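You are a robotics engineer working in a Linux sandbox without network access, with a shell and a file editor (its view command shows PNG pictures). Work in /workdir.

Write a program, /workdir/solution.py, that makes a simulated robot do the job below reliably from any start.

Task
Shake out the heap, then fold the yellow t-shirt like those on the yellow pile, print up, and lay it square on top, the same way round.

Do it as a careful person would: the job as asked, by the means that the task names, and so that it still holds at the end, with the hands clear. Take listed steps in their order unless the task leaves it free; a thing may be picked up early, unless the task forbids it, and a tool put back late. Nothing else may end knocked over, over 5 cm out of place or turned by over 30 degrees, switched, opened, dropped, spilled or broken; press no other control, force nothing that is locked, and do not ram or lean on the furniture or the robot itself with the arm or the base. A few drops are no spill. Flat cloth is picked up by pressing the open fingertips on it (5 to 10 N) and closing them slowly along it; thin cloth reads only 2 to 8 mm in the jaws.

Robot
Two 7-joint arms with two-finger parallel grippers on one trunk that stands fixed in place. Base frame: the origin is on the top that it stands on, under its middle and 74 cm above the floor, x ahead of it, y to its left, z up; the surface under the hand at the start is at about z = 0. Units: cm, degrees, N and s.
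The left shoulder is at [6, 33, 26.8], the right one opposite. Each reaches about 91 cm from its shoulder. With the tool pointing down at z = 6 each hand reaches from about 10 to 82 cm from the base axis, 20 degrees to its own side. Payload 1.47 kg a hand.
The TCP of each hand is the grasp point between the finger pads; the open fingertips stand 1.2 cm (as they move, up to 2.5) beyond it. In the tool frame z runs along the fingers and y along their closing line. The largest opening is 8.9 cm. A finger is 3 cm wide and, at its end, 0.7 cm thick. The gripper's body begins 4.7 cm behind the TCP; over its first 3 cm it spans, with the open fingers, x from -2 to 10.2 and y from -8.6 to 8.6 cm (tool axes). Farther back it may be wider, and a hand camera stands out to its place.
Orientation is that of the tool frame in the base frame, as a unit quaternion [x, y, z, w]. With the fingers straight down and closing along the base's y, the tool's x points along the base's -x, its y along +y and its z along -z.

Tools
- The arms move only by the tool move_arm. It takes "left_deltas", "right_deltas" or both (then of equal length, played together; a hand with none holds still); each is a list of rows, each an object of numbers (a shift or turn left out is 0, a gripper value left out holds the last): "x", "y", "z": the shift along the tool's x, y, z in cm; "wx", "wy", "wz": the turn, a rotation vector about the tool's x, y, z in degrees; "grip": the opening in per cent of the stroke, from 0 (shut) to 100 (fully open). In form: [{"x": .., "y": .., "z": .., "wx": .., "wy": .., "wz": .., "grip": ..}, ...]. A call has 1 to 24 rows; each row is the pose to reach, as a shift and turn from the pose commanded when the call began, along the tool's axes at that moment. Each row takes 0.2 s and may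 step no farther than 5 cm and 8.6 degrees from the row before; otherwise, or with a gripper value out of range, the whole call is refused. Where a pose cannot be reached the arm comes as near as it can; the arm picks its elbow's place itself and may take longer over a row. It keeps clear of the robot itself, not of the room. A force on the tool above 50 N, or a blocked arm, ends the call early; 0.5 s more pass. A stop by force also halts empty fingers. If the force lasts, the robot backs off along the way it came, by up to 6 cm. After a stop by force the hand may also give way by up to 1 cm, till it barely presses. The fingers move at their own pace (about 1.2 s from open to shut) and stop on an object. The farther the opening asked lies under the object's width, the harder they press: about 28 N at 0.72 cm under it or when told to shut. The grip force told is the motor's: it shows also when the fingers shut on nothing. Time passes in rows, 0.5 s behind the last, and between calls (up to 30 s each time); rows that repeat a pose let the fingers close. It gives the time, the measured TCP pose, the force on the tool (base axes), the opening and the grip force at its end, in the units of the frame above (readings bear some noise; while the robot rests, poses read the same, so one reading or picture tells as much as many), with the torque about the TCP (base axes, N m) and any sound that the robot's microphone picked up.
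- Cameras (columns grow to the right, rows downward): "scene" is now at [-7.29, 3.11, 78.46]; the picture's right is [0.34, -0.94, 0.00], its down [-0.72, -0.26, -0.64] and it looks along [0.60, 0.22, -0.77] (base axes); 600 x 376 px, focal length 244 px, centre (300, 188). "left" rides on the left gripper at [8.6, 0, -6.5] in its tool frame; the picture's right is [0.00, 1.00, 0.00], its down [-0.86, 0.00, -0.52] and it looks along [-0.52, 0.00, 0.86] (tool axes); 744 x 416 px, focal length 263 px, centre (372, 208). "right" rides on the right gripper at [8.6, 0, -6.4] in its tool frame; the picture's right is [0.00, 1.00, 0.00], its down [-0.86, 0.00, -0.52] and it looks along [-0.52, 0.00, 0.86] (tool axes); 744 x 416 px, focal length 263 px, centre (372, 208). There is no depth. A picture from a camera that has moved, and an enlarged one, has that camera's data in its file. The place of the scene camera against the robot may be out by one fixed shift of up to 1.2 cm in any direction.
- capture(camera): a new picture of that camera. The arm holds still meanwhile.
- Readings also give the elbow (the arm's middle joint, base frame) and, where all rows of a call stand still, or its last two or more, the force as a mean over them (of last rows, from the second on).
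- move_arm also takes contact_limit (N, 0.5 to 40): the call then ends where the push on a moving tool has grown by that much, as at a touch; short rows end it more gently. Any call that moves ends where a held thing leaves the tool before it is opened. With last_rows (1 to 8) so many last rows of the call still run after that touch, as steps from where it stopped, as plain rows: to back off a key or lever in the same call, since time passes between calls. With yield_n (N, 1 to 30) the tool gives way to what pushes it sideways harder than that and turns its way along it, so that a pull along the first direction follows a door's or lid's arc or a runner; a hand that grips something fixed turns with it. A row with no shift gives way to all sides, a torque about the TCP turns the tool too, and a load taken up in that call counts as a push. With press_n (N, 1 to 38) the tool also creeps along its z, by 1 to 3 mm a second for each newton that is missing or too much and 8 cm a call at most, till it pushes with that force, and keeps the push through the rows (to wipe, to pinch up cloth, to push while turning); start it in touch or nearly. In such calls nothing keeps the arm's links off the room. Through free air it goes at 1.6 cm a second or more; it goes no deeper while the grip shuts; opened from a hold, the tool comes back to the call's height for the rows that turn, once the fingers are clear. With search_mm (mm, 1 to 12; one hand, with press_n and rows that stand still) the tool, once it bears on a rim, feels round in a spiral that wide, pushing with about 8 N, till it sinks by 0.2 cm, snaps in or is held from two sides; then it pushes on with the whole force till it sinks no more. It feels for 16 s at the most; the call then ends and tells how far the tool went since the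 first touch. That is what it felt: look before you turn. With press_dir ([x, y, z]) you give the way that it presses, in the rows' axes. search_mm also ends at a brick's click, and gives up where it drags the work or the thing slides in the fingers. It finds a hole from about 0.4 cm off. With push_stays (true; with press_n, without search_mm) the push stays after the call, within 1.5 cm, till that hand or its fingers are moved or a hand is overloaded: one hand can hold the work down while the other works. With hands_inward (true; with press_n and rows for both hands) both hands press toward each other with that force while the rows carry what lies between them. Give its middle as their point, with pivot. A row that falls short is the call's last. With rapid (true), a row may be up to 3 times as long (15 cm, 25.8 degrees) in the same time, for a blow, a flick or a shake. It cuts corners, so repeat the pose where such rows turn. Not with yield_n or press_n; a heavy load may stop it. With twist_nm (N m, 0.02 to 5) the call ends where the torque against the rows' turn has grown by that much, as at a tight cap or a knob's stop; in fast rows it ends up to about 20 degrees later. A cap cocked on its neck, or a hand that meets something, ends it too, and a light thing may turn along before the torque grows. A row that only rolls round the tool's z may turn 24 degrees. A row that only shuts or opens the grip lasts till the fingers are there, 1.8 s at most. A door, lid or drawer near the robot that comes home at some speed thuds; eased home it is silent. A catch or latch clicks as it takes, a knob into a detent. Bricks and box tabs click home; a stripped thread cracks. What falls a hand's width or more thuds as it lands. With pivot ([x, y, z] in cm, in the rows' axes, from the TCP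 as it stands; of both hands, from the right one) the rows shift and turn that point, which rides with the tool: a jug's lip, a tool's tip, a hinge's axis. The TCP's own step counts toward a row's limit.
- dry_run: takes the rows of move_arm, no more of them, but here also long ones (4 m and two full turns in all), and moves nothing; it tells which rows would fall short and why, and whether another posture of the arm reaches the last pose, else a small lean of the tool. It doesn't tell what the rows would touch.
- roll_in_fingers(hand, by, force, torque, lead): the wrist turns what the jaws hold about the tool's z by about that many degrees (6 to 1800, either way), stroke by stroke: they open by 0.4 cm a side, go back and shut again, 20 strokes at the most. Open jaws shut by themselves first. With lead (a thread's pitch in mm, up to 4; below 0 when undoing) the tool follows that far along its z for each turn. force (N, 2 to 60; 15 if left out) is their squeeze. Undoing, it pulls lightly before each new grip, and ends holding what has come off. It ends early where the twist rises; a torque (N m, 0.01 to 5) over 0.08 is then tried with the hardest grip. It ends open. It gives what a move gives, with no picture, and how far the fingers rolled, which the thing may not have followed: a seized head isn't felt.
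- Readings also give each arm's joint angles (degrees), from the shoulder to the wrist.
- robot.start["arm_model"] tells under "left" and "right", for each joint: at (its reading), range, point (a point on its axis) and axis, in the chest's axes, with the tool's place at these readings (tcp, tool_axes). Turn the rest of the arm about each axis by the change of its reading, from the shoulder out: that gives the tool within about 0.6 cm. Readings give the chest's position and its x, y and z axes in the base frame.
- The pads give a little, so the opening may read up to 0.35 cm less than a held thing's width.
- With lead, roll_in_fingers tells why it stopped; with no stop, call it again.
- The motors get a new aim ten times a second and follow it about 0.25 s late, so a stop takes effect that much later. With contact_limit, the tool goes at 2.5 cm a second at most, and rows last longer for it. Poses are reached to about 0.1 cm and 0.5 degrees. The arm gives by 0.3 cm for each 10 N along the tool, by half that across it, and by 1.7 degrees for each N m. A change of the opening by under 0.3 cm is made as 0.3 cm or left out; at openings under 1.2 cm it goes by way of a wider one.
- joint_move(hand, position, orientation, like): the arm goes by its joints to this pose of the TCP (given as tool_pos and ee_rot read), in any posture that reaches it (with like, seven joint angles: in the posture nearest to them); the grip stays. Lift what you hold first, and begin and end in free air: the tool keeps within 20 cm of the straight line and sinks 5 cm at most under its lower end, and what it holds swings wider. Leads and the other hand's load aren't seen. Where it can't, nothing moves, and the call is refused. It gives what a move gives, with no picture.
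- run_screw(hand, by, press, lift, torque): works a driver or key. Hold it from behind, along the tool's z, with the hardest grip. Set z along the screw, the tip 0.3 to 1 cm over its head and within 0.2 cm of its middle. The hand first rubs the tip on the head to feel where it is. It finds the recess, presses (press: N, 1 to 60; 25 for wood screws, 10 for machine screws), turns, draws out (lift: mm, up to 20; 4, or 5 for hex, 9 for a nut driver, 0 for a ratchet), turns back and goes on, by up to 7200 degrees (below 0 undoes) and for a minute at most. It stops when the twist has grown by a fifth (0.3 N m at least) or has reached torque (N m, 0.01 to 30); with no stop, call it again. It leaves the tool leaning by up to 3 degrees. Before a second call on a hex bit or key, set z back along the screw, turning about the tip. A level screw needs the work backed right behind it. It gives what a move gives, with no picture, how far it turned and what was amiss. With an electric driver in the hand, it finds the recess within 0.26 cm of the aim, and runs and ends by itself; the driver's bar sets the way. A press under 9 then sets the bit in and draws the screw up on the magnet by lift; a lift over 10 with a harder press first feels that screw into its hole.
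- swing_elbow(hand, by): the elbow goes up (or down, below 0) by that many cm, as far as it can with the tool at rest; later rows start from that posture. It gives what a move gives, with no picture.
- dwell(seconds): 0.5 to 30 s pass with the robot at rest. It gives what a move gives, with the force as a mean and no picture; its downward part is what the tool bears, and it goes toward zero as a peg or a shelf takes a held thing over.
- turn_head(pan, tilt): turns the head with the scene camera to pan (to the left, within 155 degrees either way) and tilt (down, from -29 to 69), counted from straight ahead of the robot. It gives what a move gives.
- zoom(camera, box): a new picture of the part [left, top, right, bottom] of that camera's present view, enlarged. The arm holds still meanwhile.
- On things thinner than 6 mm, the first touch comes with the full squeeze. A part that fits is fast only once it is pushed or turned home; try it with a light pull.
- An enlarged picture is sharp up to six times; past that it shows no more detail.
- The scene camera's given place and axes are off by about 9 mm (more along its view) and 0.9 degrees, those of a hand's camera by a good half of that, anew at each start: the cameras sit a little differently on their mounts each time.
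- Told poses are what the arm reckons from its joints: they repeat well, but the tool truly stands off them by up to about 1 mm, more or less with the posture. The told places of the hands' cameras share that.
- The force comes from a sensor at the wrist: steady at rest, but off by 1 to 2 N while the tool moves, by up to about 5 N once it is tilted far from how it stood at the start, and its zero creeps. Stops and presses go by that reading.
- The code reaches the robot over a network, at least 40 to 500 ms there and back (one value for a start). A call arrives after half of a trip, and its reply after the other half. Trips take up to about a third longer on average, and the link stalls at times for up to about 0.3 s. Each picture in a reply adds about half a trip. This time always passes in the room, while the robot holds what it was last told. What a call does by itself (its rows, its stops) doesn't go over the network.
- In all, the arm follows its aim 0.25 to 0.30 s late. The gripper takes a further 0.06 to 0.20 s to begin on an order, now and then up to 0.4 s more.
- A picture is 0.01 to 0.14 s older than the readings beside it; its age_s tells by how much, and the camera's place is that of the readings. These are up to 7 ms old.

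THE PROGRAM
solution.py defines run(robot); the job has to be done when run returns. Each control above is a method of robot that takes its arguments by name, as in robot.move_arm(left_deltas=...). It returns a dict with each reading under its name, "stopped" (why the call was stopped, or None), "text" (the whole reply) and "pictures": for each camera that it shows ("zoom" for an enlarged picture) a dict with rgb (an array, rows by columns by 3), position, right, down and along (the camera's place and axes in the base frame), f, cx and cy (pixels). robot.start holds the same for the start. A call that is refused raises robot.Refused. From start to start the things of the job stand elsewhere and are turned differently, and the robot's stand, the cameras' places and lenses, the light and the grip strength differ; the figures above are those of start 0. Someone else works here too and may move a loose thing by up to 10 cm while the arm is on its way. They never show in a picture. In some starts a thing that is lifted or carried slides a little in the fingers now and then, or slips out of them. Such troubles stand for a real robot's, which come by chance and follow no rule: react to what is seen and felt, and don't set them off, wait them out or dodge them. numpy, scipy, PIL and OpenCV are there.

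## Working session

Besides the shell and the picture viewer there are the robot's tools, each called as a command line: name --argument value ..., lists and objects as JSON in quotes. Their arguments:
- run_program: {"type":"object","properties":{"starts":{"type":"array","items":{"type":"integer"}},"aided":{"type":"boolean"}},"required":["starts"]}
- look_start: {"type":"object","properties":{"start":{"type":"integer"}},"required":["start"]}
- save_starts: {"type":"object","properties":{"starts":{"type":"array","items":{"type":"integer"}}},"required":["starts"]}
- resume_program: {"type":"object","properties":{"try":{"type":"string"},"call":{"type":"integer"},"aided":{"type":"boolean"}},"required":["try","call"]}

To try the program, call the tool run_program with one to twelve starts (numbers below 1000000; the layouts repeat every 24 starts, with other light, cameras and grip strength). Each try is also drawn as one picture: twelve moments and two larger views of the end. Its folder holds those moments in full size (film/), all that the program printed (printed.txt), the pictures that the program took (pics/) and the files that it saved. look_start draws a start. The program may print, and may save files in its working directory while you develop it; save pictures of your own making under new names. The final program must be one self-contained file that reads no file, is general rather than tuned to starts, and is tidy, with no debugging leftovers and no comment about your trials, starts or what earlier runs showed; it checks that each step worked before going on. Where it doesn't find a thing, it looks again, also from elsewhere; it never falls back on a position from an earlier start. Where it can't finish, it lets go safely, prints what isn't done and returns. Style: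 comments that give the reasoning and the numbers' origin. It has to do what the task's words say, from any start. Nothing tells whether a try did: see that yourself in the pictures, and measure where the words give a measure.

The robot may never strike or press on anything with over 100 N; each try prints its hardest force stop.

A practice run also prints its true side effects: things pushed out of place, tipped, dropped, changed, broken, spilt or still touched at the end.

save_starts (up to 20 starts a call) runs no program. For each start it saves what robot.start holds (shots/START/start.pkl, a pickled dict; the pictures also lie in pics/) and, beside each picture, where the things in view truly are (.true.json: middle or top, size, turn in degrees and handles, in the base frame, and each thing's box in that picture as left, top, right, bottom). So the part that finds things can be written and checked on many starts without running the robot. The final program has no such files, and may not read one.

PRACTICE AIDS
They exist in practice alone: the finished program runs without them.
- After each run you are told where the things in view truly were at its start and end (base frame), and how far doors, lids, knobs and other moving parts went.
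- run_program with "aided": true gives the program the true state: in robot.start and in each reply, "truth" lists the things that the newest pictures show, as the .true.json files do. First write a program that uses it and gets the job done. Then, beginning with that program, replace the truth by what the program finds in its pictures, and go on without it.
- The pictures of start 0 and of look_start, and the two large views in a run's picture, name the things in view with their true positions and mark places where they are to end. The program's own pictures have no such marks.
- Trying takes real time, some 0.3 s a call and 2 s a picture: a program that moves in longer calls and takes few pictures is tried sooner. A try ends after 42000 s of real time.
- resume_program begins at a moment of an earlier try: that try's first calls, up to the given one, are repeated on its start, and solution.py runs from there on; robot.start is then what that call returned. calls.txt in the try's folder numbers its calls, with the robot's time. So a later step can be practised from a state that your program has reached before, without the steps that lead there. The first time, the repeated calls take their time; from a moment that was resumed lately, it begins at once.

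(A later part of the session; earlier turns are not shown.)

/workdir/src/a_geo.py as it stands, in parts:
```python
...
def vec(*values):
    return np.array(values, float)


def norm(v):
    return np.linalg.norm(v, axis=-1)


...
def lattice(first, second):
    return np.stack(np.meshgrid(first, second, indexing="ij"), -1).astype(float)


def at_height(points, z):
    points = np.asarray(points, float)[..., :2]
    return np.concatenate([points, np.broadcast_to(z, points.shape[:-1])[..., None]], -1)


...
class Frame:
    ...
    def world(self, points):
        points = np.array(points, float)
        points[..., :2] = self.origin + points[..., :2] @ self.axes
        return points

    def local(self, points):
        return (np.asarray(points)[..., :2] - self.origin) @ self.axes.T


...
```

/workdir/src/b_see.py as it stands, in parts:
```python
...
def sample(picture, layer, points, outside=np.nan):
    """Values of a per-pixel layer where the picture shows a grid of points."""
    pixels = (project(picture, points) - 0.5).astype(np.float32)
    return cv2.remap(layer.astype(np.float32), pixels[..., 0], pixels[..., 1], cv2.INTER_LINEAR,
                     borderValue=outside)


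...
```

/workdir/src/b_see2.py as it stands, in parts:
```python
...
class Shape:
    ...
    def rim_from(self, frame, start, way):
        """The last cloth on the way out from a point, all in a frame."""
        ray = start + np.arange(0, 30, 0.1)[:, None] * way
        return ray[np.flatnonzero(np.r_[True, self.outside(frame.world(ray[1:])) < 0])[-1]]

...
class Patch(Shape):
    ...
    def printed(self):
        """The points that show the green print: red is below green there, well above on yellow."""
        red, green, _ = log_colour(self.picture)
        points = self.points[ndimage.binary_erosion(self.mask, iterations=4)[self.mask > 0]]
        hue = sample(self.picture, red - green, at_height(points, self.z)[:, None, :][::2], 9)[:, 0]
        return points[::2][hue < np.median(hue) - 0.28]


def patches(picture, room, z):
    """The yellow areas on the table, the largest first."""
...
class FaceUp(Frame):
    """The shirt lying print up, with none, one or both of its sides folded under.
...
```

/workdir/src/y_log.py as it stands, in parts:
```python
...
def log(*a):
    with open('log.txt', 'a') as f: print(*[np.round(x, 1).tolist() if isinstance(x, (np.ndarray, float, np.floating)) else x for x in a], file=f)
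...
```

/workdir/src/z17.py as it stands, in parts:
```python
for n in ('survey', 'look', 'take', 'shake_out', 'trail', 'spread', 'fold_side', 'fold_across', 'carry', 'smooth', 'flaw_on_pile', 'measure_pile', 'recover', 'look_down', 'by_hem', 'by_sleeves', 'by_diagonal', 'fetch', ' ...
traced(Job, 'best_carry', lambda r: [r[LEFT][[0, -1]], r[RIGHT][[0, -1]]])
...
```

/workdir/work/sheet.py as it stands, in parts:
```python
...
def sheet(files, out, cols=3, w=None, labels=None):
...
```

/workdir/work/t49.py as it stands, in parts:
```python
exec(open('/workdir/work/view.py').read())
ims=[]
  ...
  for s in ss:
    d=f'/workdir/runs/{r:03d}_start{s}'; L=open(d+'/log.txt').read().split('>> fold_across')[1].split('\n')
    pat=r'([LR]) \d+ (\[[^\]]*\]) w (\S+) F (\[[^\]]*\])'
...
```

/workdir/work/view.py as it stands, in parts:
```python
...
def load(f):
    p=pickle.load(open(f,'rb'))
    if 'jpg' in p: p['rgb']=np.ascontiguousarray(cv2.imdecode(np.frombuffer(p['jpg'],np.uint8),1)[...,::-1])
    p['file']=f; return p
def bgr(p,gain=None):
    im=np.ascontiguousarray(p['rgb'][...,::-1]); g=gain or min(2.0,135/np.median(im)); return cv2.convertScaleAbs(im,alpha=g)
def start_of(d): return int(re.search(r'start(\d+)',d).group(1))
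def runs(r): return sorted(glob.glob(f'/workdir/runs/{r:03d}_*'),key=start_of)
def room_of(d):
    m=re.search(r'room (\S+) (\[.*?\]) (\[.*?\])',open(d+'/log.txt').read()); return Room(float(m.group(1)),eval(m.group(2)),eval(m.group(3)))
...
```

View /workdir/work/a.png

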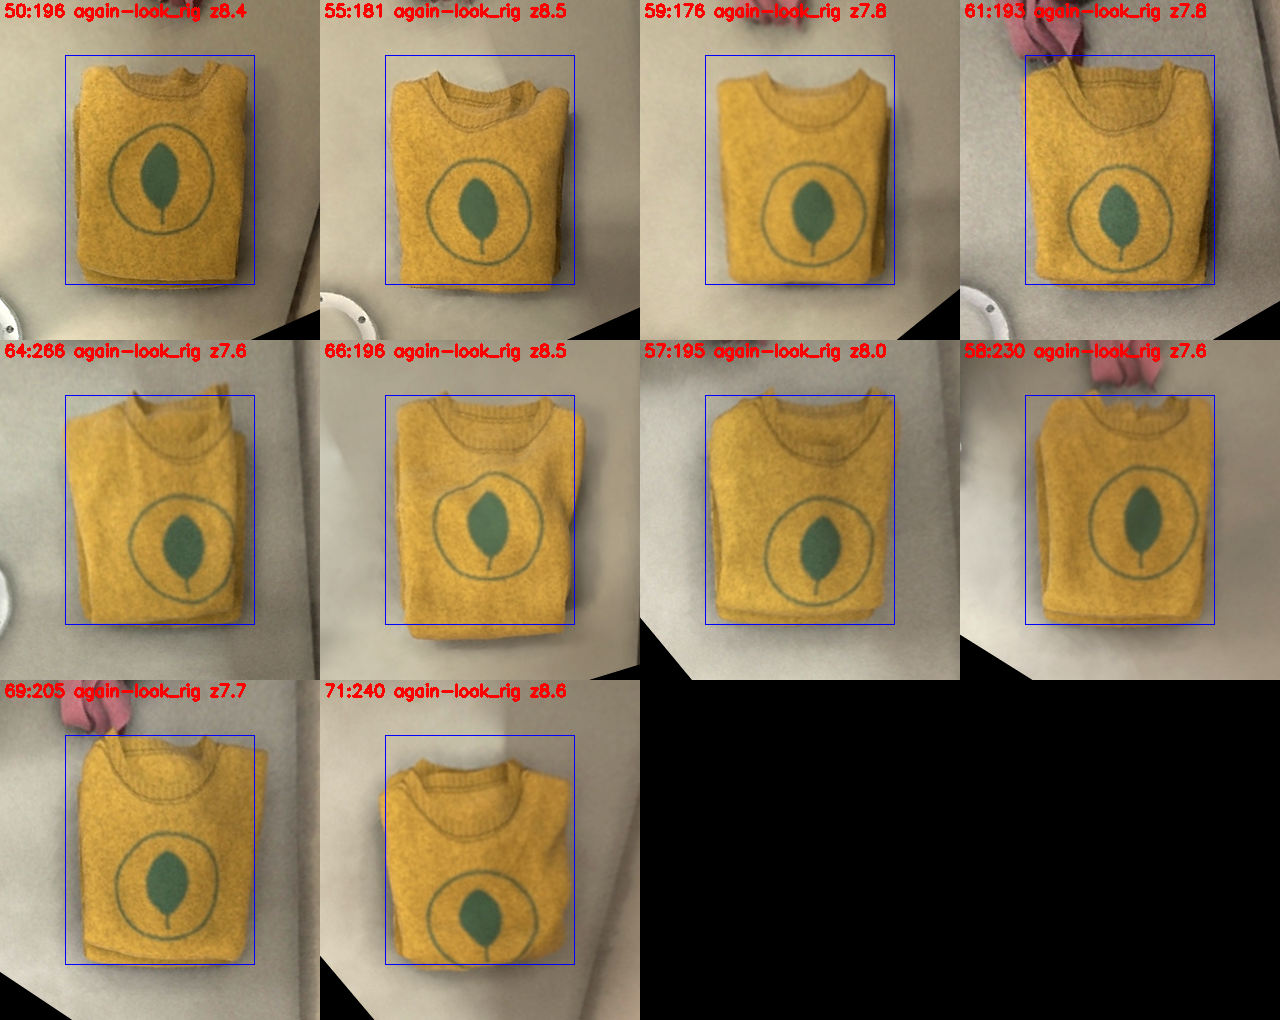

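```bash
cd /workdir; cat work/view.py | head -30; python3 - <<'E'
import glob,pickle,re
for s in (59,69):
    f=sorted(glob.glob(f'runs/017_start{s}/p*again-look_right*.pkl'))[-1]
    p=pickle.load(open(f,'rb'))
    for k,v in p['truth'].items():
        for t in v: print(t)
E
grep -h RESULT runs/017_start*/log.txt | grep again | cut -c1-330
```

```text
import glob,pickle,re,sys,os
import numpy as np, cv2
sys.path.insert(0,'/workdir/work'); from sheet import *
exec(''.join(open('/workdir/src/'+f).read() for f in ('a_geo.py','b_see.py','b_see2.py','c_arm.py')))
def load(f):
    p=pickle.load(open(f,'rb'))
    if 'jpg' in p: p['rgb']=np.ascontiguousarray(cv2.imdecode(np.frombuffer(p['jpg'],np.uint8),1)[...,::-1])
    p['file']=f; return p
def bgr(p,gain=None):
    im=np.ascontiguousarray(p['rgb'][...,::-1]); g=gain or min(2.0,135/np.median(im)); return cv2.convertScaleAbs(im,alpha=g)
def start_of(d): return int(re.search(r'start(\d+)',d).group(1))
def runs(r): return sorted(glob.glob(f'/workdir/runs/{r:03d}_*'),key=start_of)
def room_of(d):
    m=re.search(r'room (\S+) (\[.*?\]) (\[.*?\])',open(d+'/log.txt').read()); return Room(float(m.group(1)),eval(m.group(2)),eval(m.group(3)))
def dot(im,p,P,col=(0,0,255),r=3,z=0.3):
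    P=np.array(P,float); P=P if len(P)==3 else np.r_[P,z]
    cv2.circle(im,tuple(project(p,P).astype(int)),r,col,-1)
def truth_dots(im,p):
    t=p['truth'].get('yellow t-shirt')
    if t:
        for i,c in enumerate(t[0]['own_corners']): dot(im,p,c,(0,0,255) if i<2 else (255,0,0))
        dot(im,p,t[0]['neck'],(0,255,0))
def presses(d):
    """(call, hand, pose, width, force, pose before, force before)"""
    L=[l for l in open(d+'/log.txt') if re.match(r'\[\d+ t=',l)]; out=[]
    pat=r'([LR]) \d+ (\[[^\]]*\]) w (\S+) F (\[[^\]]*\])'
    for a,b in zip(L,L[1:]):
        if 'press_n' in b:
            pre={m[0]:m for m in re.findall(pat,a)}; dt=float(re.search(r't=(\S+)',b).group(1))-float(re.search(r't=(\S+)',a).group(1))
            for m in re.findall(pat,b):
{'name': 'yellow t-shirt', 'centre': [30.4, -49.7, 5.7], 'corners': [[40.0, -41.0, 6.1], [20.1, -43.2, 5.5], [20.4, -56.1, 5.0], [41.2, -57.9, 4.5]], 'top_z': 7.8, 'own_corners': [[38.7, -49.6, 4.6], [39.8, -48.8, 4.9], [37.3, -50.1, 5.8], [35.4, -55.4, 5.6]], 'lies_open': 0.23, 'neck': [40.8, -50.2, 4.4]}
{'name': 'folded yellow t-shirt', 'centre': [31.5, -49.2, 3.1], 'size': [18.9, 22.9, 2.1], 'yaw': -89.0, 'tilt': 0, 'foot_top_z': [2.1, 4.2]}
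{'name': 'folded yellow t-shirt', 'centre': [32.4, -49.6, 1.0], 'size': [18.9, 22.9, 2.1], 'yaw': -90.0, 'tilt': 0, 'foot_top_z': [-0.2, 2.2]}
{'name': 'yellow t-shirt', 'centre': [-26.6, -47.0, 5.5], 'corners': [[-26.1, -34.4, 5.5], [-38.7, -43.6, 5.7], [-26.3, -60.6, 6.0], [-13.0, -48.6, 5.2]], 'top_z': 7.7, 'own_corners': [[-17.6, -53.7, 5.4], [-20.1, -52.9, 4.8], [-25.5, -53.8, 6.2], [-27.4, -51.9, 5.9]], 'lies_open': 0.27, 'neck': [-17.7, -54.1, 5.8]}
{'name': 'folded yellow t-shirt', 'centre': [-26.3, -46.2, 3.1], 'size': [18.9, 22.9, 2.1], 'yaw': -136.0, 'tilt': 0, 'foot_top_z': [2.1, 4.2]}
{'name': 'folded yellow t-shirt', 'centre': [-26.2, -47.1, 1.0], 'size': [18.9, 22.9, 2.1], 'yaw': -138.0, 'tilt': 0, 'foot_top_z': [-0.2, 2.2]}
RESULT again corners [[-7.7, 12.1], [-7.5, -8.7], [8.1, -10.2], [9.4, 11.0]] own [[0.2, 8.3], [1.7, 7.5], [3.6, 2.6], [2.1, 5.8]] neck [1.1, 11.7] top 8.4 pile err [-0.2, -0.1] 1.0
RESULT again corners [[-7.5, -11.3], [7.3, -12.1], [9.4, 8.4], [-8.3, 9.5]] own [[-0.1, 6.5], [1.8, 4.2], [4.4, 1.5], [0.9, 3.4]] neck [0.6, 9.0] top 8.5 pile err [-0.2, 0.0] 1.2
RESULT again corners [[-8.3, -9.2], [7.7, -9.2], [9.1, 10.2], [-8.7, 9.4]] own [[-0.4, 10.7], [-0.9, 9.9], [4.1, 2.9], [1.2, 4.7]] neck [1.8, 10.8] top 8.0 pile err [-0.1, 0.0] 0.7
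RESULT again corners [[-8.0, -9.5], [6.7, -9.6], [8.1, 11.5], [-7.3, 10.9]] own [[-2.1, 8.4], [1.9, 9.2], [-4.8, 7.3], [6.1, 5.1]] neck [0.3, 10.8] top 7.6 pile err [0.1, -0.1] 0.4
RESULT again corners [[-8.1, 8.6], [-6.2, -11.3], [6.7, -11.2], [8.9, 9.5]] own [[0.5, 7.2], [-0.3, 8.3], [1.0, 5.8], [6.3, 3.8]] neck [1.2, 9.3] top 7.8 pile err [0.0, -0.1] 0.8
RESULT again corners [[-8.2, -9.8], [6.3, -10.3], [8.2, 9.8], [-8.8, 10.1]] own [[-0.4, 10.3], [-0.2, 10.0], [4.0, 5.1], [1.8, 3.5]] neck [-0.3, 10.7] top 7.8 pile err [-0.1, -0.2] 1.0
RESULT again corners [[-9.6, 8.2], [-6.4, -11.2], [7.0, -9.6], [6.6, 12.4]] own [[0.4, 7.5], [-1.9, 10.0], [-1.1, 5.2], [2.1, 6.7]] neck [2.7, 11.1] top 7.6 pile err [-0.1, -0.1] 1.1
RESULT again corners [[-8.4, 11.0], [-6.4, -12.3], [8.2, -11.7], [9.2, 10.6]] own [[-2.0, 2.4], [3.0, 3.5], [1.6, 3.3], [0.5, 3.8]] neck [1.3, 11.6] top 8.5 pile err [-0.1, -0.2] 1.0
RESULT again corners [[-8.3, -8.3], [7.1, -10.5], [10.0, 10.4], [-7.9, 11.0]] own [[-1.0, 11.4], [0.2, 9.1], [4.7, 6.0], [4.8, 3.3]] neck [-0.7, 11.7] top 7.7 pile err [-0.1, -0.0] -0.2
RESULT again corners [[-10.0, 5.8], [-7.7, -10.5], [8.3, -9.3], [8.8, 6.9]] own [[-1.9, 4.7], [1.5, 3.6], [-1.2, -1.1], [4.5, 1.2]] neck [-2.0, 8.0] top 8.6 pile err [0.0, -0.1] 0.8
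```

```bash
cd /workdir; cat > work/t53.py <<'E'
exec(open('/workdir/work/view.py').read())
r=int(sys.argv[1])
for d in runs(r):
    room=room_of(d); L=open(d+'/log.txt').read().split('\n'); print('==',start_of(d))
    last=None
    for i,l in enumerate(L):
        m=re.match(r'\[(\d+)\] pic (\d+) zoom',l)
        if m: last=int(m.group(2))
        if 'FACE' in l and ('None True' in l or 'side' in ''.join(L[max(0,i-40):i] )):
            f=glob.glob(f'{d}/p{last:03d}_*')[0]; p=load(f)
            ps=patches(p,room,0.5)
            ps=[q for q in ps if not q.cut]
            if not ps: continue
            s=FaceUp(ps[0]); g=ps[0].printed(); t=p['truth'].get('yellow t-shirt')
            pr=s.local(np.median(g,0)) if len(g) else vec(9,9)
            ed=[np.array([s.patch.rim_from(s, vec(0, y), vec(k, 0))[0] for y in (3, 12, 21, 30, 38)]) for k in (-1, 1)]
            print(last,'open',s.open_sides,'mis %.2f'%s.misfit,'print',pr.round(1),len(g),'neck %.1f'%s.neck,ed[0].round(1),ed[1].round(1),s.flaw or '')
        if '<< measure_packet' in l and 'top' in l and norm(np.array(eval(re.search(r'\[.*?\]',l).group(0))))>0 and 'fold_across' in ''.join(L[max(0,i-60):i]): print('   ',l[18:150])
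E
python3 work/t53.py 017
```

```text
== 50
30 open [1, -1] mis 0.64 print [ 0.9 27.4] 128 neck 41.9 [-15.3 -15.5 -15.6 -18.6 -13.4] [16.1 15.8 15.6 20.3 12.9] 
34 open [-1] mis 0.49 print [ 0.5 30.1] 121 neck 44.3 [-14.4 -14.8 -15.1 -17.9 -17. ] [6.7 6.9 7.4 7.6 7.8] 
38 open [] mis 0.44 print [-0.5 29.7] 73 neck 44.2 [-7.1 -7.5 -7.5 -7.3 -7.5] [7.1 7.5 7.7 7.3 7.6] 
    [44.6, 3.7] -17.0 16.8 23.4 0.912 print [0.7, -2.5] widths [15.4, 16.1, 15.8, 16.5, 16.6, 16.6] top 4.8 cpu 0.1
== 54
26 open [1, -1] mis 0.50 print [-0.5 28.1] 122 neck 43.8 [-15.4 -15.7 -16.1 -21.1 -16.8] [16.9 16.3 16.2 21.  16.5] 
30 open [-1] mis 0.40 print [-0.8 28.6] 103 neck 44.3 [-14.4 -14.6 -15.9 -21.  -16.9] [6.8 7.3 7.1 7.5 7.8] 
34 open [] mis 0.44 print [-0.8 27.8] 138 neck 44.0 [-7.1 -7.2 -7.3 -7.7 -8. ] [8.2 7.9 8.  7.9 8.1] 
    [33.0, -2.7] -105.9 17.2 22.8 0.908 print [-0.2, -3.2] widths [15.8, 16.1, 16.3, 16.8, 17.0, 17.0] top 3.6 cpu 0.1
== 55
26 open [1, -1] mis 0.47 print [ 0.3 28.2] 137 neck 43.6 [-16.9 -16.8 -16.6 -19.1 -17.7] [15.4 15.6 15.7 19.9 18.7] 
30 open [-1] mis 0.31 print [ 0.5 29. ] 138 neck 44.0 [-16.  -16.  -15.7 -19.1 -17.4] [7.  7.3 7.3 7.5 7.5] 
34 open [] mis 0.20 print [-0.4 29.4] 116 neck 43.9 [-6.8 -7.1 -7.2 -7.5 -7.8] [6.9 7.1 7.4 7.3 7.7] 
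    [41.0, 5.6] -11.3 16.5 23.2 0.895 print [0.9, -3.9] widths [14.7, 15.4, 15.4, 15.7, 15.8, 16.5] top 5.5 cpu 0.1
== 57
26 open [1, -1] mis 0.58 print [ 0.2 28.3] 132 neck 43.8 [-15.9 -16.1 -16.1 -20.7 -16.9] [15.7 16.8 16.8 21.5 18.2] 
30 open [-1] mis 0.33 print [ 0.8 28.3] 157 neck 44.0 [-14.9 -15.1 -14.8 -20.3 -16.1] [6.9 7.  7.3 7.4 7.5] 
34 open [] mis 0.57 print [ 0.  28.5] 130 neck 44.5 [-8.9 -8.5 -8.1 -7.9 -7.8] [7.  7.4 7.8 7.9 7.8] 
    [34.0, -1.5] -104.0 17.9 22.6 0.882 print [1.5, -3.6] widths [16.5, 16.2, 16.5, 17.5, 18.0, 17.8] top 4.4 cpu 0.1
== 58
34 open [1, -1] mis 0.61 print [ 0.9 27.8] 135 neck 42.2 [-15.  -15.5 -15.3 -19.5 -13.7] [15.3 15.4 15.  20.7 13.5] 
38 open [-1] mis 0.57 print [ 1.2 30.6] 115 neck 43.9 [-14.6 -15.  -14.9 -18.3 -16.6] [6.3 7.  7.1 7.5 7.7] 
42 open [] mis 0.60 print [ 2.1 30.5] 132 neck 43.5 [-7.3 -7.4 -7.2 -7.2 -7.7] [6.2 7.6 7.8 7.3 6.8] 
    [42.5, 1.2] 21.2 16.3 24.1 0.898 print [1.7, -2.6] widths [14.9, 14.7, 15.0, 15.8, 16.3, 16.3] top 4.1 cpu 0.1
== 59
26 open [1, -1] mis 0.40 print [-0.2 28. ] 124 neck 43.2 [-15.2 -15.9 -15.9 -19.5 -17.2] [15.8 15.5 15.8 18.7 16. ] 
30 open [-1] mis 0.36 print [ 1.3 29. ] 129 neck 43.7 [-15.2 -15.3 -14.7 -18.8 -17.4] [6.8 7.2 7.3 7.2 7.5] 
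34 open [] mis 0.44 print [ 1.1 29.2] 133 neck 43.5 [-7.1 -7.2 -7.  -7.1 -7.6] [7.3 7.  6.6 6.5 6.6] 
    [47.5, 3.4] 4.8 16.3 24.2 0.821 print [2.0, -3.1] widths [14.2, 14.5, 15.5, 16.2, 15.9, 15.5] top 3.8 cpu 0.1
== 61
26 open [1, -1] mis 0.51 print [-0.5 28.2] 132 neck 44.3 [-15.3 -16.2 -16.  -19.6 -15.8] [15.9 16.  15.9 18.6 19.2] 
30 open [-1] mis 0.33 print [ 0.4 28.9] 127 neck 44.7 [-15.1 -15.8 -16.1 -20.3 -15.7] [7.3 7.3 7.4 7.4 7.7] 
34 open [] mis 0.39 print [ 0.9 28.8] 145 neck 44.1 [-6.9 -7.2 -7.5 -8.  -8.3] [7.5 7.5 7.7 7.7 7.9] 
    [37.5, 14.7] 82.3 19.2 23.6 0.727 print [-0.3, -4.1] widths [15.4, 15.8, 16.3, 15.8, 19.3, 18.3] top 4.3 cpu 1.3
    [37.3, 14.8] 82.6 19.2 23.3 0.855 print [0.1, -4.7] widths [15.5, 15.6, 16.6, 17.8, 19.1, 18.3] top 4.3 cpu 0.1
== 62
26 open [1, -1] mis 0.64 print [ 1.5 28.9] 85 neck 45.5 [-14.9 -15.6 -14.6 -16.3 -17.8] [15.3 14.9 16.1 21.9 18.8] 
30 open [-1] mis 0.79 print [ 3.7 30.1] 134 neck 46.5 [-12.7 -12.6 -11.7 -14.1 -15.5] [7.8 7.1 7.2 7.3 7.6] its print does not show in its place
== 64
45 open [1, -1] mis 0.46 print [ 0.5 27.6] 136 neck 43.4 [-15.2 -15.6 -15.5 -20.1 -16.6] [16.4 16.3 15.4 16.6 16.7] 
49 open [-1] mis 0.54 print [ 2.9 28.4] 121 neck 44.0 [-15.7 -15.3 -14.6 -18.9 -17.1] [7.4 6.6 6.5 7.  7.6] 
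53 open [] mis 0.36 print [ 2.9 28.5] 130 neck 44.0 [-7.  -7.1 -7.2 -6.7 -7.8] [6.9 7.1 7.  7.2 7.6] 
    [37.0, 13.4] 85.9 16.9 23.8 0.864 print [2.6, -4.0] widths [14.2, 14.4, 15.3, 16.0, 16.4, 16.1] top 4.1 cpu 2.8
== 66
30 open [1, -1] mis 0.41 print [ 0.1 27.7] 126 neck 43.7 [-15.3 -15.7 -15.9 -19.2 -18. ] [15.2 15.5 16.3 19.3 19.2] 
34 open [-1] mis 0.32 print [-0.5 29.1] 128 neck 43.8 [-15.6 -15.8 -16.2 -19.6 -19.4] [6.8 7.2 7.8 7.6 7.7] 
38 open [] mis 0.34 print [-0.1 29.5] 109 neck 43.7 [-7.7 -7.1 -7.3 -7.4 -7.9] [7.2 7.5 7.9 7.7 7.8] 
    [42.5, 3.0] 3.1 17.7 26.2 0.881 print [0.5, -3.1] widths [15.4, 16.4, 17.2, 17.2, 15.8, 16.9] top 5.1 cpu 0.1
== 69
27 open [1, -1] mis 0.44 print [ 0.4 28.2] 133 neck 43.8 [-15.4 -15.7 -16.2 -19.5 -16.1] [16.4 16.3 16.6 20.2 17.1] 
31 open [-1] mis 0.36 print [ 0.2 28.3] 152 neck 44.2 [-14.7 -15.  -15.2 -19.2 -16.1] [6.8 7.  7.2 7.6 7.5] 
35 open [] mis 0.55 print [-0.6 27.7] 124 neck 43.7 [-8.6 -8.3 -7.9 -8.  -7.9] [7.  7.1 7.6 7.8 8. ] 
    [32.9, -2.6] -110.2 18.6 22.0 0.888 print [0.1, -3.3] widths [16.0, 16.4, 17.5, 18.3, 18.1, 18.3] top 4.1 cpu 0.2
== 71
36 open [1, -1] mis 0.43 print [-0.3 28. ] 127 neck 43.8 [-15.5 -15.7 -15.6 -18.5 -18.1] [16.4 16.6 16.3 18.8 17.3] 
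40 open [-1] mis 0.23 print [ 0. 29.] 130 neck 43.8 [-15.9 -15.8 -15.8 -19.  -18.3] [7.  7.  7.2 7.6 7.8] 
44 open [] mis 0.26 print [-0.2 29.1] 123 neck 44.1 [-6.6 -7.  -7.3 -7.5 -7.9] [6.8 7.2 7.4 7.2 7.6] 
    [43.9, 4.9] 15.9 18.1 24.2 0.781 print [0.1, -3.7] widths [14.5, 14.5, 16.2, 17.0, 18.0, 17.3] top 4.6 cpu 0.1
```

```bash
cd /workdir; ls runs/017_start54 | grep -v pkl; head -c 1500 runs/017_start54/calls.txt; echo; grep -n -B14 -A8 'STOPPED' runs/017_start54/log.txt | cut -c1-230; grep -h '^room' runs/017_start54/log.txt; grep -h 'pile truth' runs/017_start54/log.txt
```

```text
calls.txt
film
film.png
log.txt
pics
printed.txt
solution.py
1 4.6 s joint_move
2 5.9 s joint_move
3 7.2 s joint_move
4 9.0 s joint_move
5 10.7 s joint_move
6 10.8 s capture
7 10.9 s capture
8 13.3 s turn_head
9 13.3 s capture
10 15.1 s turn_head
11 15.2 s capture
12 16.9 s turn_head
13 17.0 s capture
14 19.9 s joint_move
15 21.8 s joint_move
16 21.8 s capture
17 29.4 s joint_move
18 31.8 s joint_move
19 31.9 s capture
20 32.0 s zoom
21 34.5 s move_arm
22 34.5 s capture
23 37.5 s move_arm
24 37.5 s capture
25 39.0 s move_arm
26 40.2 s move_arm
27 47.6 s move_arm
28 50.3 s move_arm
29 52.9 s move_arm
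30 54.9 s move_arm
31 59.5 s move_arm
32 59.6 s capture
33 59.7 s zoom
34 63.3 s move_arm
35 65.5 s move_arm
36 67.9 s move_arm
37 68.0 s capture
38 69.5 s move_arm
39 70.7 s move_arm
40 73.7 s move_arm
41 75.5 s move_arm
42 78.3 s move_arm
43 80.3 s move_arm
44 85.0 s move_arm
45 85.0 s capture
46 85.2 s zoom
47 87.1 s move_arm
48 87.2 s capture
49 88.6 s move_arm
50 89.8 s move_arm
51 97.5 s move_arm
52 99.5 s move_arm
53 100.3 s move_arm
54 102.5 s move_arm
55 104.1 s move_arm
56 107.4 s move_arm
57 109.4 s move_arm
58 114.0 s joint_move
59 115.7 s joint_move
60 117.4 s joint_move
61 119.1 s joint_move
62 119.1 s capture
63 119.2 s zoom
64 124.3 s joint_move
65 127.0 s joint_move
66 129.2 s joint_move
67 129.2 s capture
68 129.3 s capture
69 131.8 s move_arm
70 133.1 s move_arm
71 141.0 s move_arm
72 143.6 s move_arm
73 145.2 s move_arm
74 146.1 s move_arm
75 147.6 s move_arm
76 149.8 s move_arm
77 153.1 s move_arm
78 155.9 s move_arm
79
270-[159 t=296.6 r=6091] move  R 4 [36.3, 7.3, 4.1, -16.1, -2.1, -7.8] w 5.32 F [0.1, 0.0, 0.3] el 8 c 7.4 j [89, 33, -38, 112, 22, 51, 55] 
271-[160 t=297.8 r=6145] move {'press_n': 7, 'press_dir': [-0.0018146843538434654, -0.14073796497539284, 0.9900452172175173]} R 3 [36.3, 7.4, 3.2, -16.2, -2.2, -7.8] w 5.32 F [-0.1, -0.1, 0.8] el 8 c 7.7 j [88, 34, -37, 112, 23, 5
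272-[161 t=299.0 r=6203] move {'press_n': 7, 'press_dir': [-0.0018146843538434654, -0.14073796497539284, 0.9900452172175173]} R 3 [36.3, 7.4, 2.8, -16.1, -2.2, -7.9] w 5.35 F [-0.2, -0.2, 3.7] el 8 c 7.7 j [88, 35, -37, 111, 23, 5
273-[162 t=301.6 r=6345] move {'press_n': 7, 'press_dir': [-0.0018146843538434654, -0.14073796497539284, 0.9900452172175173]} R 6 [35.7, 5.1, 3.3, -16.1, -2.0, -7.4] w 0.87 F [-2.1, -0.3, 14.7] el 8 c 7.9 j [89, 31, -38, 118, 21, 
274-[163 t=304.1 r=6453] move  R 9 [31.8, -8.5, 28.9, -15.7, -0.1, -0.5] w 0.67 F [0.4, -0.2, -0.5] el 11 c 2.0 j [91, -31, -38, 129, -19, 78, 78] 
275-[164] pic 46 right TRUE [[36.1, -6.7, 7.5], [31.5, -5.9, 9.1], [35.1, -8.6, 11.8], [28.8, -8.2, 14.8]] [32.7, -9.7, 6.5] 0.09 29.0
276-[165] pic 47 scene TRUE [[35.9, -6.5, 7.5], [31.5, -5.9, 9.1], [35.1, -8.5, 11.8], [28.8, -8.3, 14.9]] [32.6, -9.8, 6.6] 0.09 29.0
277-[166] pic 48 zoom TRUE [[35.8, -7.4, 7.4], [31.4, -6.6, 9.0], [35.0, -9.0, 11.8], [28.8, -8.6, 14.9]] [32.6, -10.6, 6.6] 0.09 29.0
278->> joint_plan
279-<< joint_plan 3.0 3 cpu 1.1
280-[167 t=307.0 r=6562] join {'like': [95, -37, -17, 118, -9, 97, 87]} R 0 [16.7, -6.4, 40.7, -7.1, -1.4, 1.2] w 0.67 F [0.3, -0.1, -0.5] el 6 c 4.3 j [91, -36, -15, 118, -7, 96, 85] 
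281-[168 t=309.0 r=6636] join {'like': [99, -44, 3, 108, 2, 115, 96]} R 0 [0.8, -14.8, 48.7, 5.8, 0.9, 0.2] w 0.67 F [0.2, 0.0, -0.6] el 4 c 4.3 j [93, -44, 6, 108, 3, 116, 92] 
282-[169 t=310.5 r=6695] join {'like': [133, -31, 13, 121, 7, 91, 128]} R 0 [-21.6, -18.2, 37.5, 16.4, 0.7, -0.7] w 0.67 F [0.3, 0.2, -0.2] el 5 c 7.8 j [130, -31, 15, 120, 8, 91, 126] 
283-[170 t=311.8 r=6748] join {'like': [156, -26, 32, 126, 14, 76, 147]} R 0 [-29.7, -42.7, 29.6, 34.8, -0.1, 0.2] w 0.67 F [0.4, -0.2, -0.2] el 1 c 7.0 j [151, -27, 36, 126, 16, 77, 146] 
284:[171 t=314.6 r=6862] move  R 5 [-21.4, -54.6, 28.6, 34.6, 0.2, -0.2] w 0.67 F [0.3, 0.1, -0.6] el 2 c 1.6 j [151, -44, 49, 130, 32, 84, 152] STOPPED stopped in row 5 (right hand): the arm was blocked (upper arm on something ou
285-<< TROUBLE carry a move was stopped: stopped in row 5 (right hand): the arm was blocked (upper arm on something outside); the commanded pose is now the measured one
286->> recover
287->> set_down
288->> joint_plan
289-<< joint_plan 3.1 4 cpu 1.2
290-[172 t=317.8 r=7025] join {'like': [146, -31, 34, 113, 19, 93, 134]} R 0 [-27.7, -42.8, 38.9, 42.6, -0.5, -2.5] w 0.64 F [0.5, -0.2, -0.8] el 3 c 6.1 j [142, -33, 36, 113, 21, 94, 132] 
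291-[173 t=319.1 r=7095] join {'like': [141, -18, 19, 97, 6, 102, 116]} R 0 [-28.8, -23.9, 44.8, 43.7, 1.3, -1.2] w 0.64 F [0.1, -0.4, -0.5] el 2 c 7.7 j [136, -18, 22, 97, 8, 102, 114] 
292-[174 t=320.3 r=7157] join {'like': [127, -24, 10, 87, 5, 117, 96]} R 0 [-16.6, -16.9, 53.4, 42.5, -0.3, 0.1] w 0.64 F [0.3, -0.4, -0.6] el 2 c 7.5 j [128, -24, 10, 87, 4, 117, 96] 
room -44.5 [-27.0, -68.0] [53.0, 52.0]
pile truth [{'name': 'folded yellow t-shirt', 'centre': [-30.0, -42.3, 3.1], 'size': [18.9, 22.9, 2.1], 'yaw': -147.0, 'tilt': 0, 'foot_top_z': [2.1, 4.2]}, {'name': 'folded yellow t-shirt', 'centre': [-30.4, -43.4, 1.0], 'size': [18.9, 22.9, 2.1], 'yaw': -148.0, 'tilt': 0, 'foot_top_z': [-0.2, 2.2]}]
```

```bash
cd /workdir; cat work/t48.py; python3 work/t48.py 017 'fold_side' 50 54 55 57 58 59 61 62 64 66 69 71 | cut -c1-220
```

```text
import re,sys
r=int(sys.argv[1])
for s in sys.argv[3:]:
    cur=None; ws=[]
    for l in list(open(f'runs/{r:03d}_start{s}/log.txt'))+['>> end']:
        if re.match(r'>> (respread|fold_across|fold_side|by_|move_packet|shake_out|stack|end|direct|carry)',l):
            if cur and re.search(sys.argv[2],cur): print(s,cur,' '.join(ws))
            cur=l.strip()[3:30]; ws=[]
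        elif cur and ' w ' in l:
            m=re.findall(r'([LR]) \d+ \[([^\]]*)\] w ([\d.]+) F \[([^\]]*)\]',l)
            for h,p,w,f in m:
                if float(w)<2.2: ws.append(f"{h}{w}@{float(p.split(',')[2]):.0f}")
50 fold_side L0.55@3 R0.44@3 L0.48@12 R0.44@17 L0.48@4 R0.44@4
50 fold_side L0.4@3 R0.44@3 L0.4@12 R0.44@17 L0.4@4 R0.44@3
54 fold_side L0.45@3 R0.48@3 L0.39@12 R0.45@17 L0.39@4 R0.45@4
54 fold_side L0.48@3 R0.53@3 L0.45@12 R0.48@17 L0.45@4 R0.48@4
55 fold_side L0.49@3 R0.45@3 L0.45@17 R0.45@12 L0.45@3 R0.45@4
55 fold_side L0.45@3 R0.53@3 L0.38@17 R0.49@12 L0.38@3 R0.49@3
57 fold_side L0.46@3 R0.49@3 L0.46@12 R0.49@17 L0.46@4 R0.49@4
57 fold_side L0.53@3 R0.34@3 L0.53@12 R0.34@17 L0.34@4 R0.34@4
58 fold_side L0.45@3 R0.56@3 L0.4@17 R0.45@12 L0.4@4 R0.45@4
58 fold_side L0.51@3 R0.32@3 L0.51@17 R0.32@12 L0.51@4 R0.32@4
59 fold_side L0.48@3 R0.4@3 L0.48@17 R0.4@12 L0.48@4 R0.4@4
59 fold_side L0.45@3 R0.48@3 L0.45@17 R0.45@12 L0.45@4 R0.48@3
61 fold_side L0.37@3 R0.41@3 L0.37@17 R0.41@12 L0.37@4 R0.41@4
61 fold_side L0.41@3 R0.44@3 L0.41@17 R0.3@12 L0.41@4 R0.3@4
62 fold_side L0.23@3 R0.39@3 L0.23@17 R0.39@12 L0.23@4 R0.39@4
64 fold_side L0.51@3 R0.45@3 L0.48@17 R0.45@12 L0.48@3 R0.45@3
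64 fold_side L0.45@3 R0.35@3 L0.45@17 R0.35@12 L0.45@4 R0.35@4
66 fold_side L0.53@3 R0.48@3 L0.53@17 R0.48@12 L0.53@4 R0.48@4
66 fold_side L0.45@3 R0.45@3 L0.45@16 R0.39@12 L0.45@4 R0.39@4
69 fold_side L0.51@3 R0.44@3 L0.48@12 R0.44@17 L0.48@4 R0.44@3
69 fold_side L0.48@3 R0.41@3 L0.44@12 R0.37@17 L0.48@4 R0.37@4
71 fold_side L0.36@3 R0.48@3 L0.36@17 R0.48@12 L0.36@4 R0.48@4
71 fold_side L0.48@3 R0.43@3 L0.48@17 R0.41@12 L0.48@3 R0.41@3
```

```bash
cd /workdir; cat > work/t54.py <<'E'
exec(open('/workdir/work/view.py').read())
r=int(sys.argv[1]); ims=[];Ls=[]; K=7
for a in sys.argv[2:]:
    s,ks=a.split(':'); d=f'/workdir/runs/{r:03d}_start{s}'; room=room_of(d); fr=None
    for k in ks.split(','):
        p=load(glob.glob(f'{d}/p{int(k):03d}_*')[0])
        if fr is None: fr=FaceUp([q for q in patches(p,room,0.5) if not q.cut][0])
        g=at_height(fr.world(lattice(np.arange(48,-4,-1/K),np.arange(-27,27,1/K))[...,::-1]),0.5)
        im=np.dstack([sample(p,bgr(p)[...,c],g,0) for c in range(3)]); im=np.clip(im*215/max(np.percentile(im[...,2],97),1),0,255).astype(np.uint8)
        for x in (-7.5,0,7.5): cv2.line(im,(int(K*(27+x)),0),(int(K*(27+x)),im.shape[0]),(255,0,0),1)
        ims.append(im); Ls.append(f'{s}:{k}')
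sheet(ims,'work/a.png',3,None,Ls)
E
python3 work/t54.py 017 64:45,49,53 59:26,30,34 58:34,38,42
```

```text
(no output)
```

View /workdir/work/a.png

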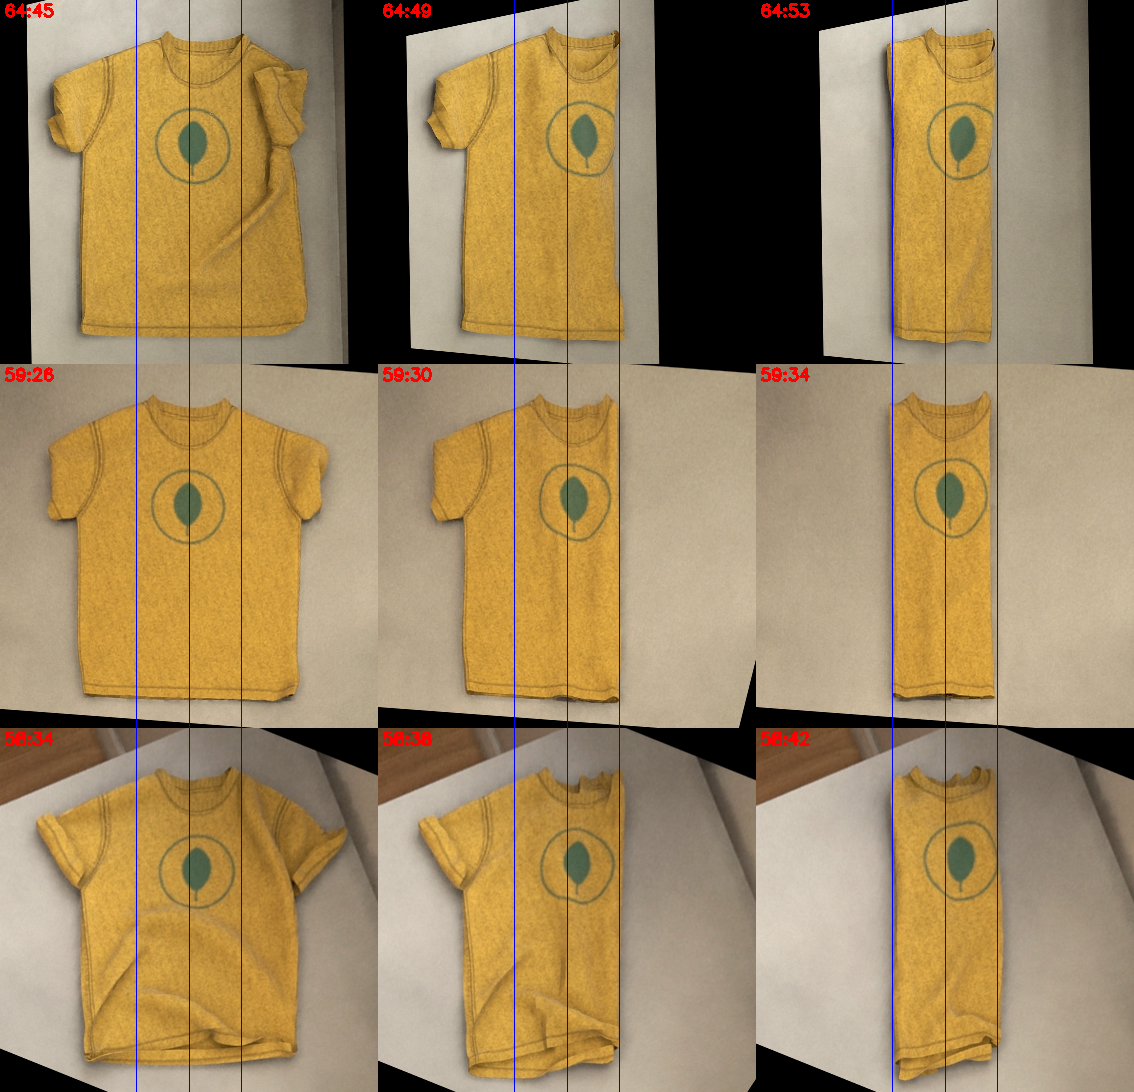

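```bash
cd /workdir; cat work/t19.py; W=380 N=5 python3 work/t19.py 017 'zoom' 62; grep -E '>>|<< TR|STOPPED|REFUSED|zoom' runs/017_start62/log.txt | grep -vE 'look|take|joint_plan|best_carry' | cut -c1-40 | tr '\n' ' '
```

```text
"""pictures of one start from the first fold on; args: run start [regex]"""
exec(open('/workdir/work/view.py').read())
r=int(sys.argv[1]); ims=[];L=[]; pat=sys.argv[2]
for s in sys.argv[3:]:
    d=f'/workdir/runs/{r:03d}_start{s}'
    for f in sorted(glob.glob(d+'/p*.pkl')):
        if re.search(pat,os.path.basename(f)):
            p=load(f); ims.append(cv2.resize(bgr(p),(int(os.environ.get('W',480)),int(int(os.environ.get('W',480))*0.625)),interpolation=cv2.INTER_AREA)); L.append(f'{s}:{p["call"]} '+os.path.basename(f)[5:-4])
print(len(ims)); sheet(ims,'work/a.png',int(os.environ.get('N',4)),None,L)
18
>> survey >> measure_packet [17] pic 8 zoom TRUE [[42.9, 15.0, 0.3], >> shake_out >> trail [30] pic 12 zoom TRUE [[40.4, 41.2, 3.7] >> trail [43] pic 15 zoom TRUE [[49.0, 18.1, 0.2] >> spread [61] pic 18 zoom TRUE [[61.3, 13.5, 0.2] >> by_sleeves >> spread [76] pic 22 zoom TRUE [[30.9, 20.6, 0.4] >> by_hem >> spread [90] pic 26 zoom TRUE [[16.4, 21.3, 0.2] >> fold_side [102] pic 30 zoom TRUE [[16.5, 20.9, 0.2 >> shake_out >> trail [113] pic 33 zoom TRUE [[31.3, 35.4, 0.2 >> trail [126] pic 36 zoom TRUE [[40.6, 11.0, 0.2 >> spread [140] pic 39 zoom TRUE [[42.8, 32.5, 0.2 >> by_sleeves >> spread [156] pic 43 zoom TRUE [[49.6, 31.1, 0.3 >> shake_out >> trail [167] pic 46 zoom TRUE [[38.2, 34.3, 0.2 >> spread [182] pic 49 zoom TRUE [[44.9, 30.4, 0.2 >> by_sleeves >> spread [198] pic 53 zoom TRUE [[41.0, 39.3, 0.3 >> shake_out >> trail [209] pic 56 zoom TRUE [[33.2, 40.3, 2.0 >> spread [223] pic 59 zoom TRUE [[39.1, 32.9, 0.2 >> by_sleeves >> spread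 [238] pic 63 zoom TRUE [[36.3, 31.1, 0.2 >> shake_out >> trail [249] pic 66 zoom TRUE [[38.3, 10.4, 0.2 >> spread 
```

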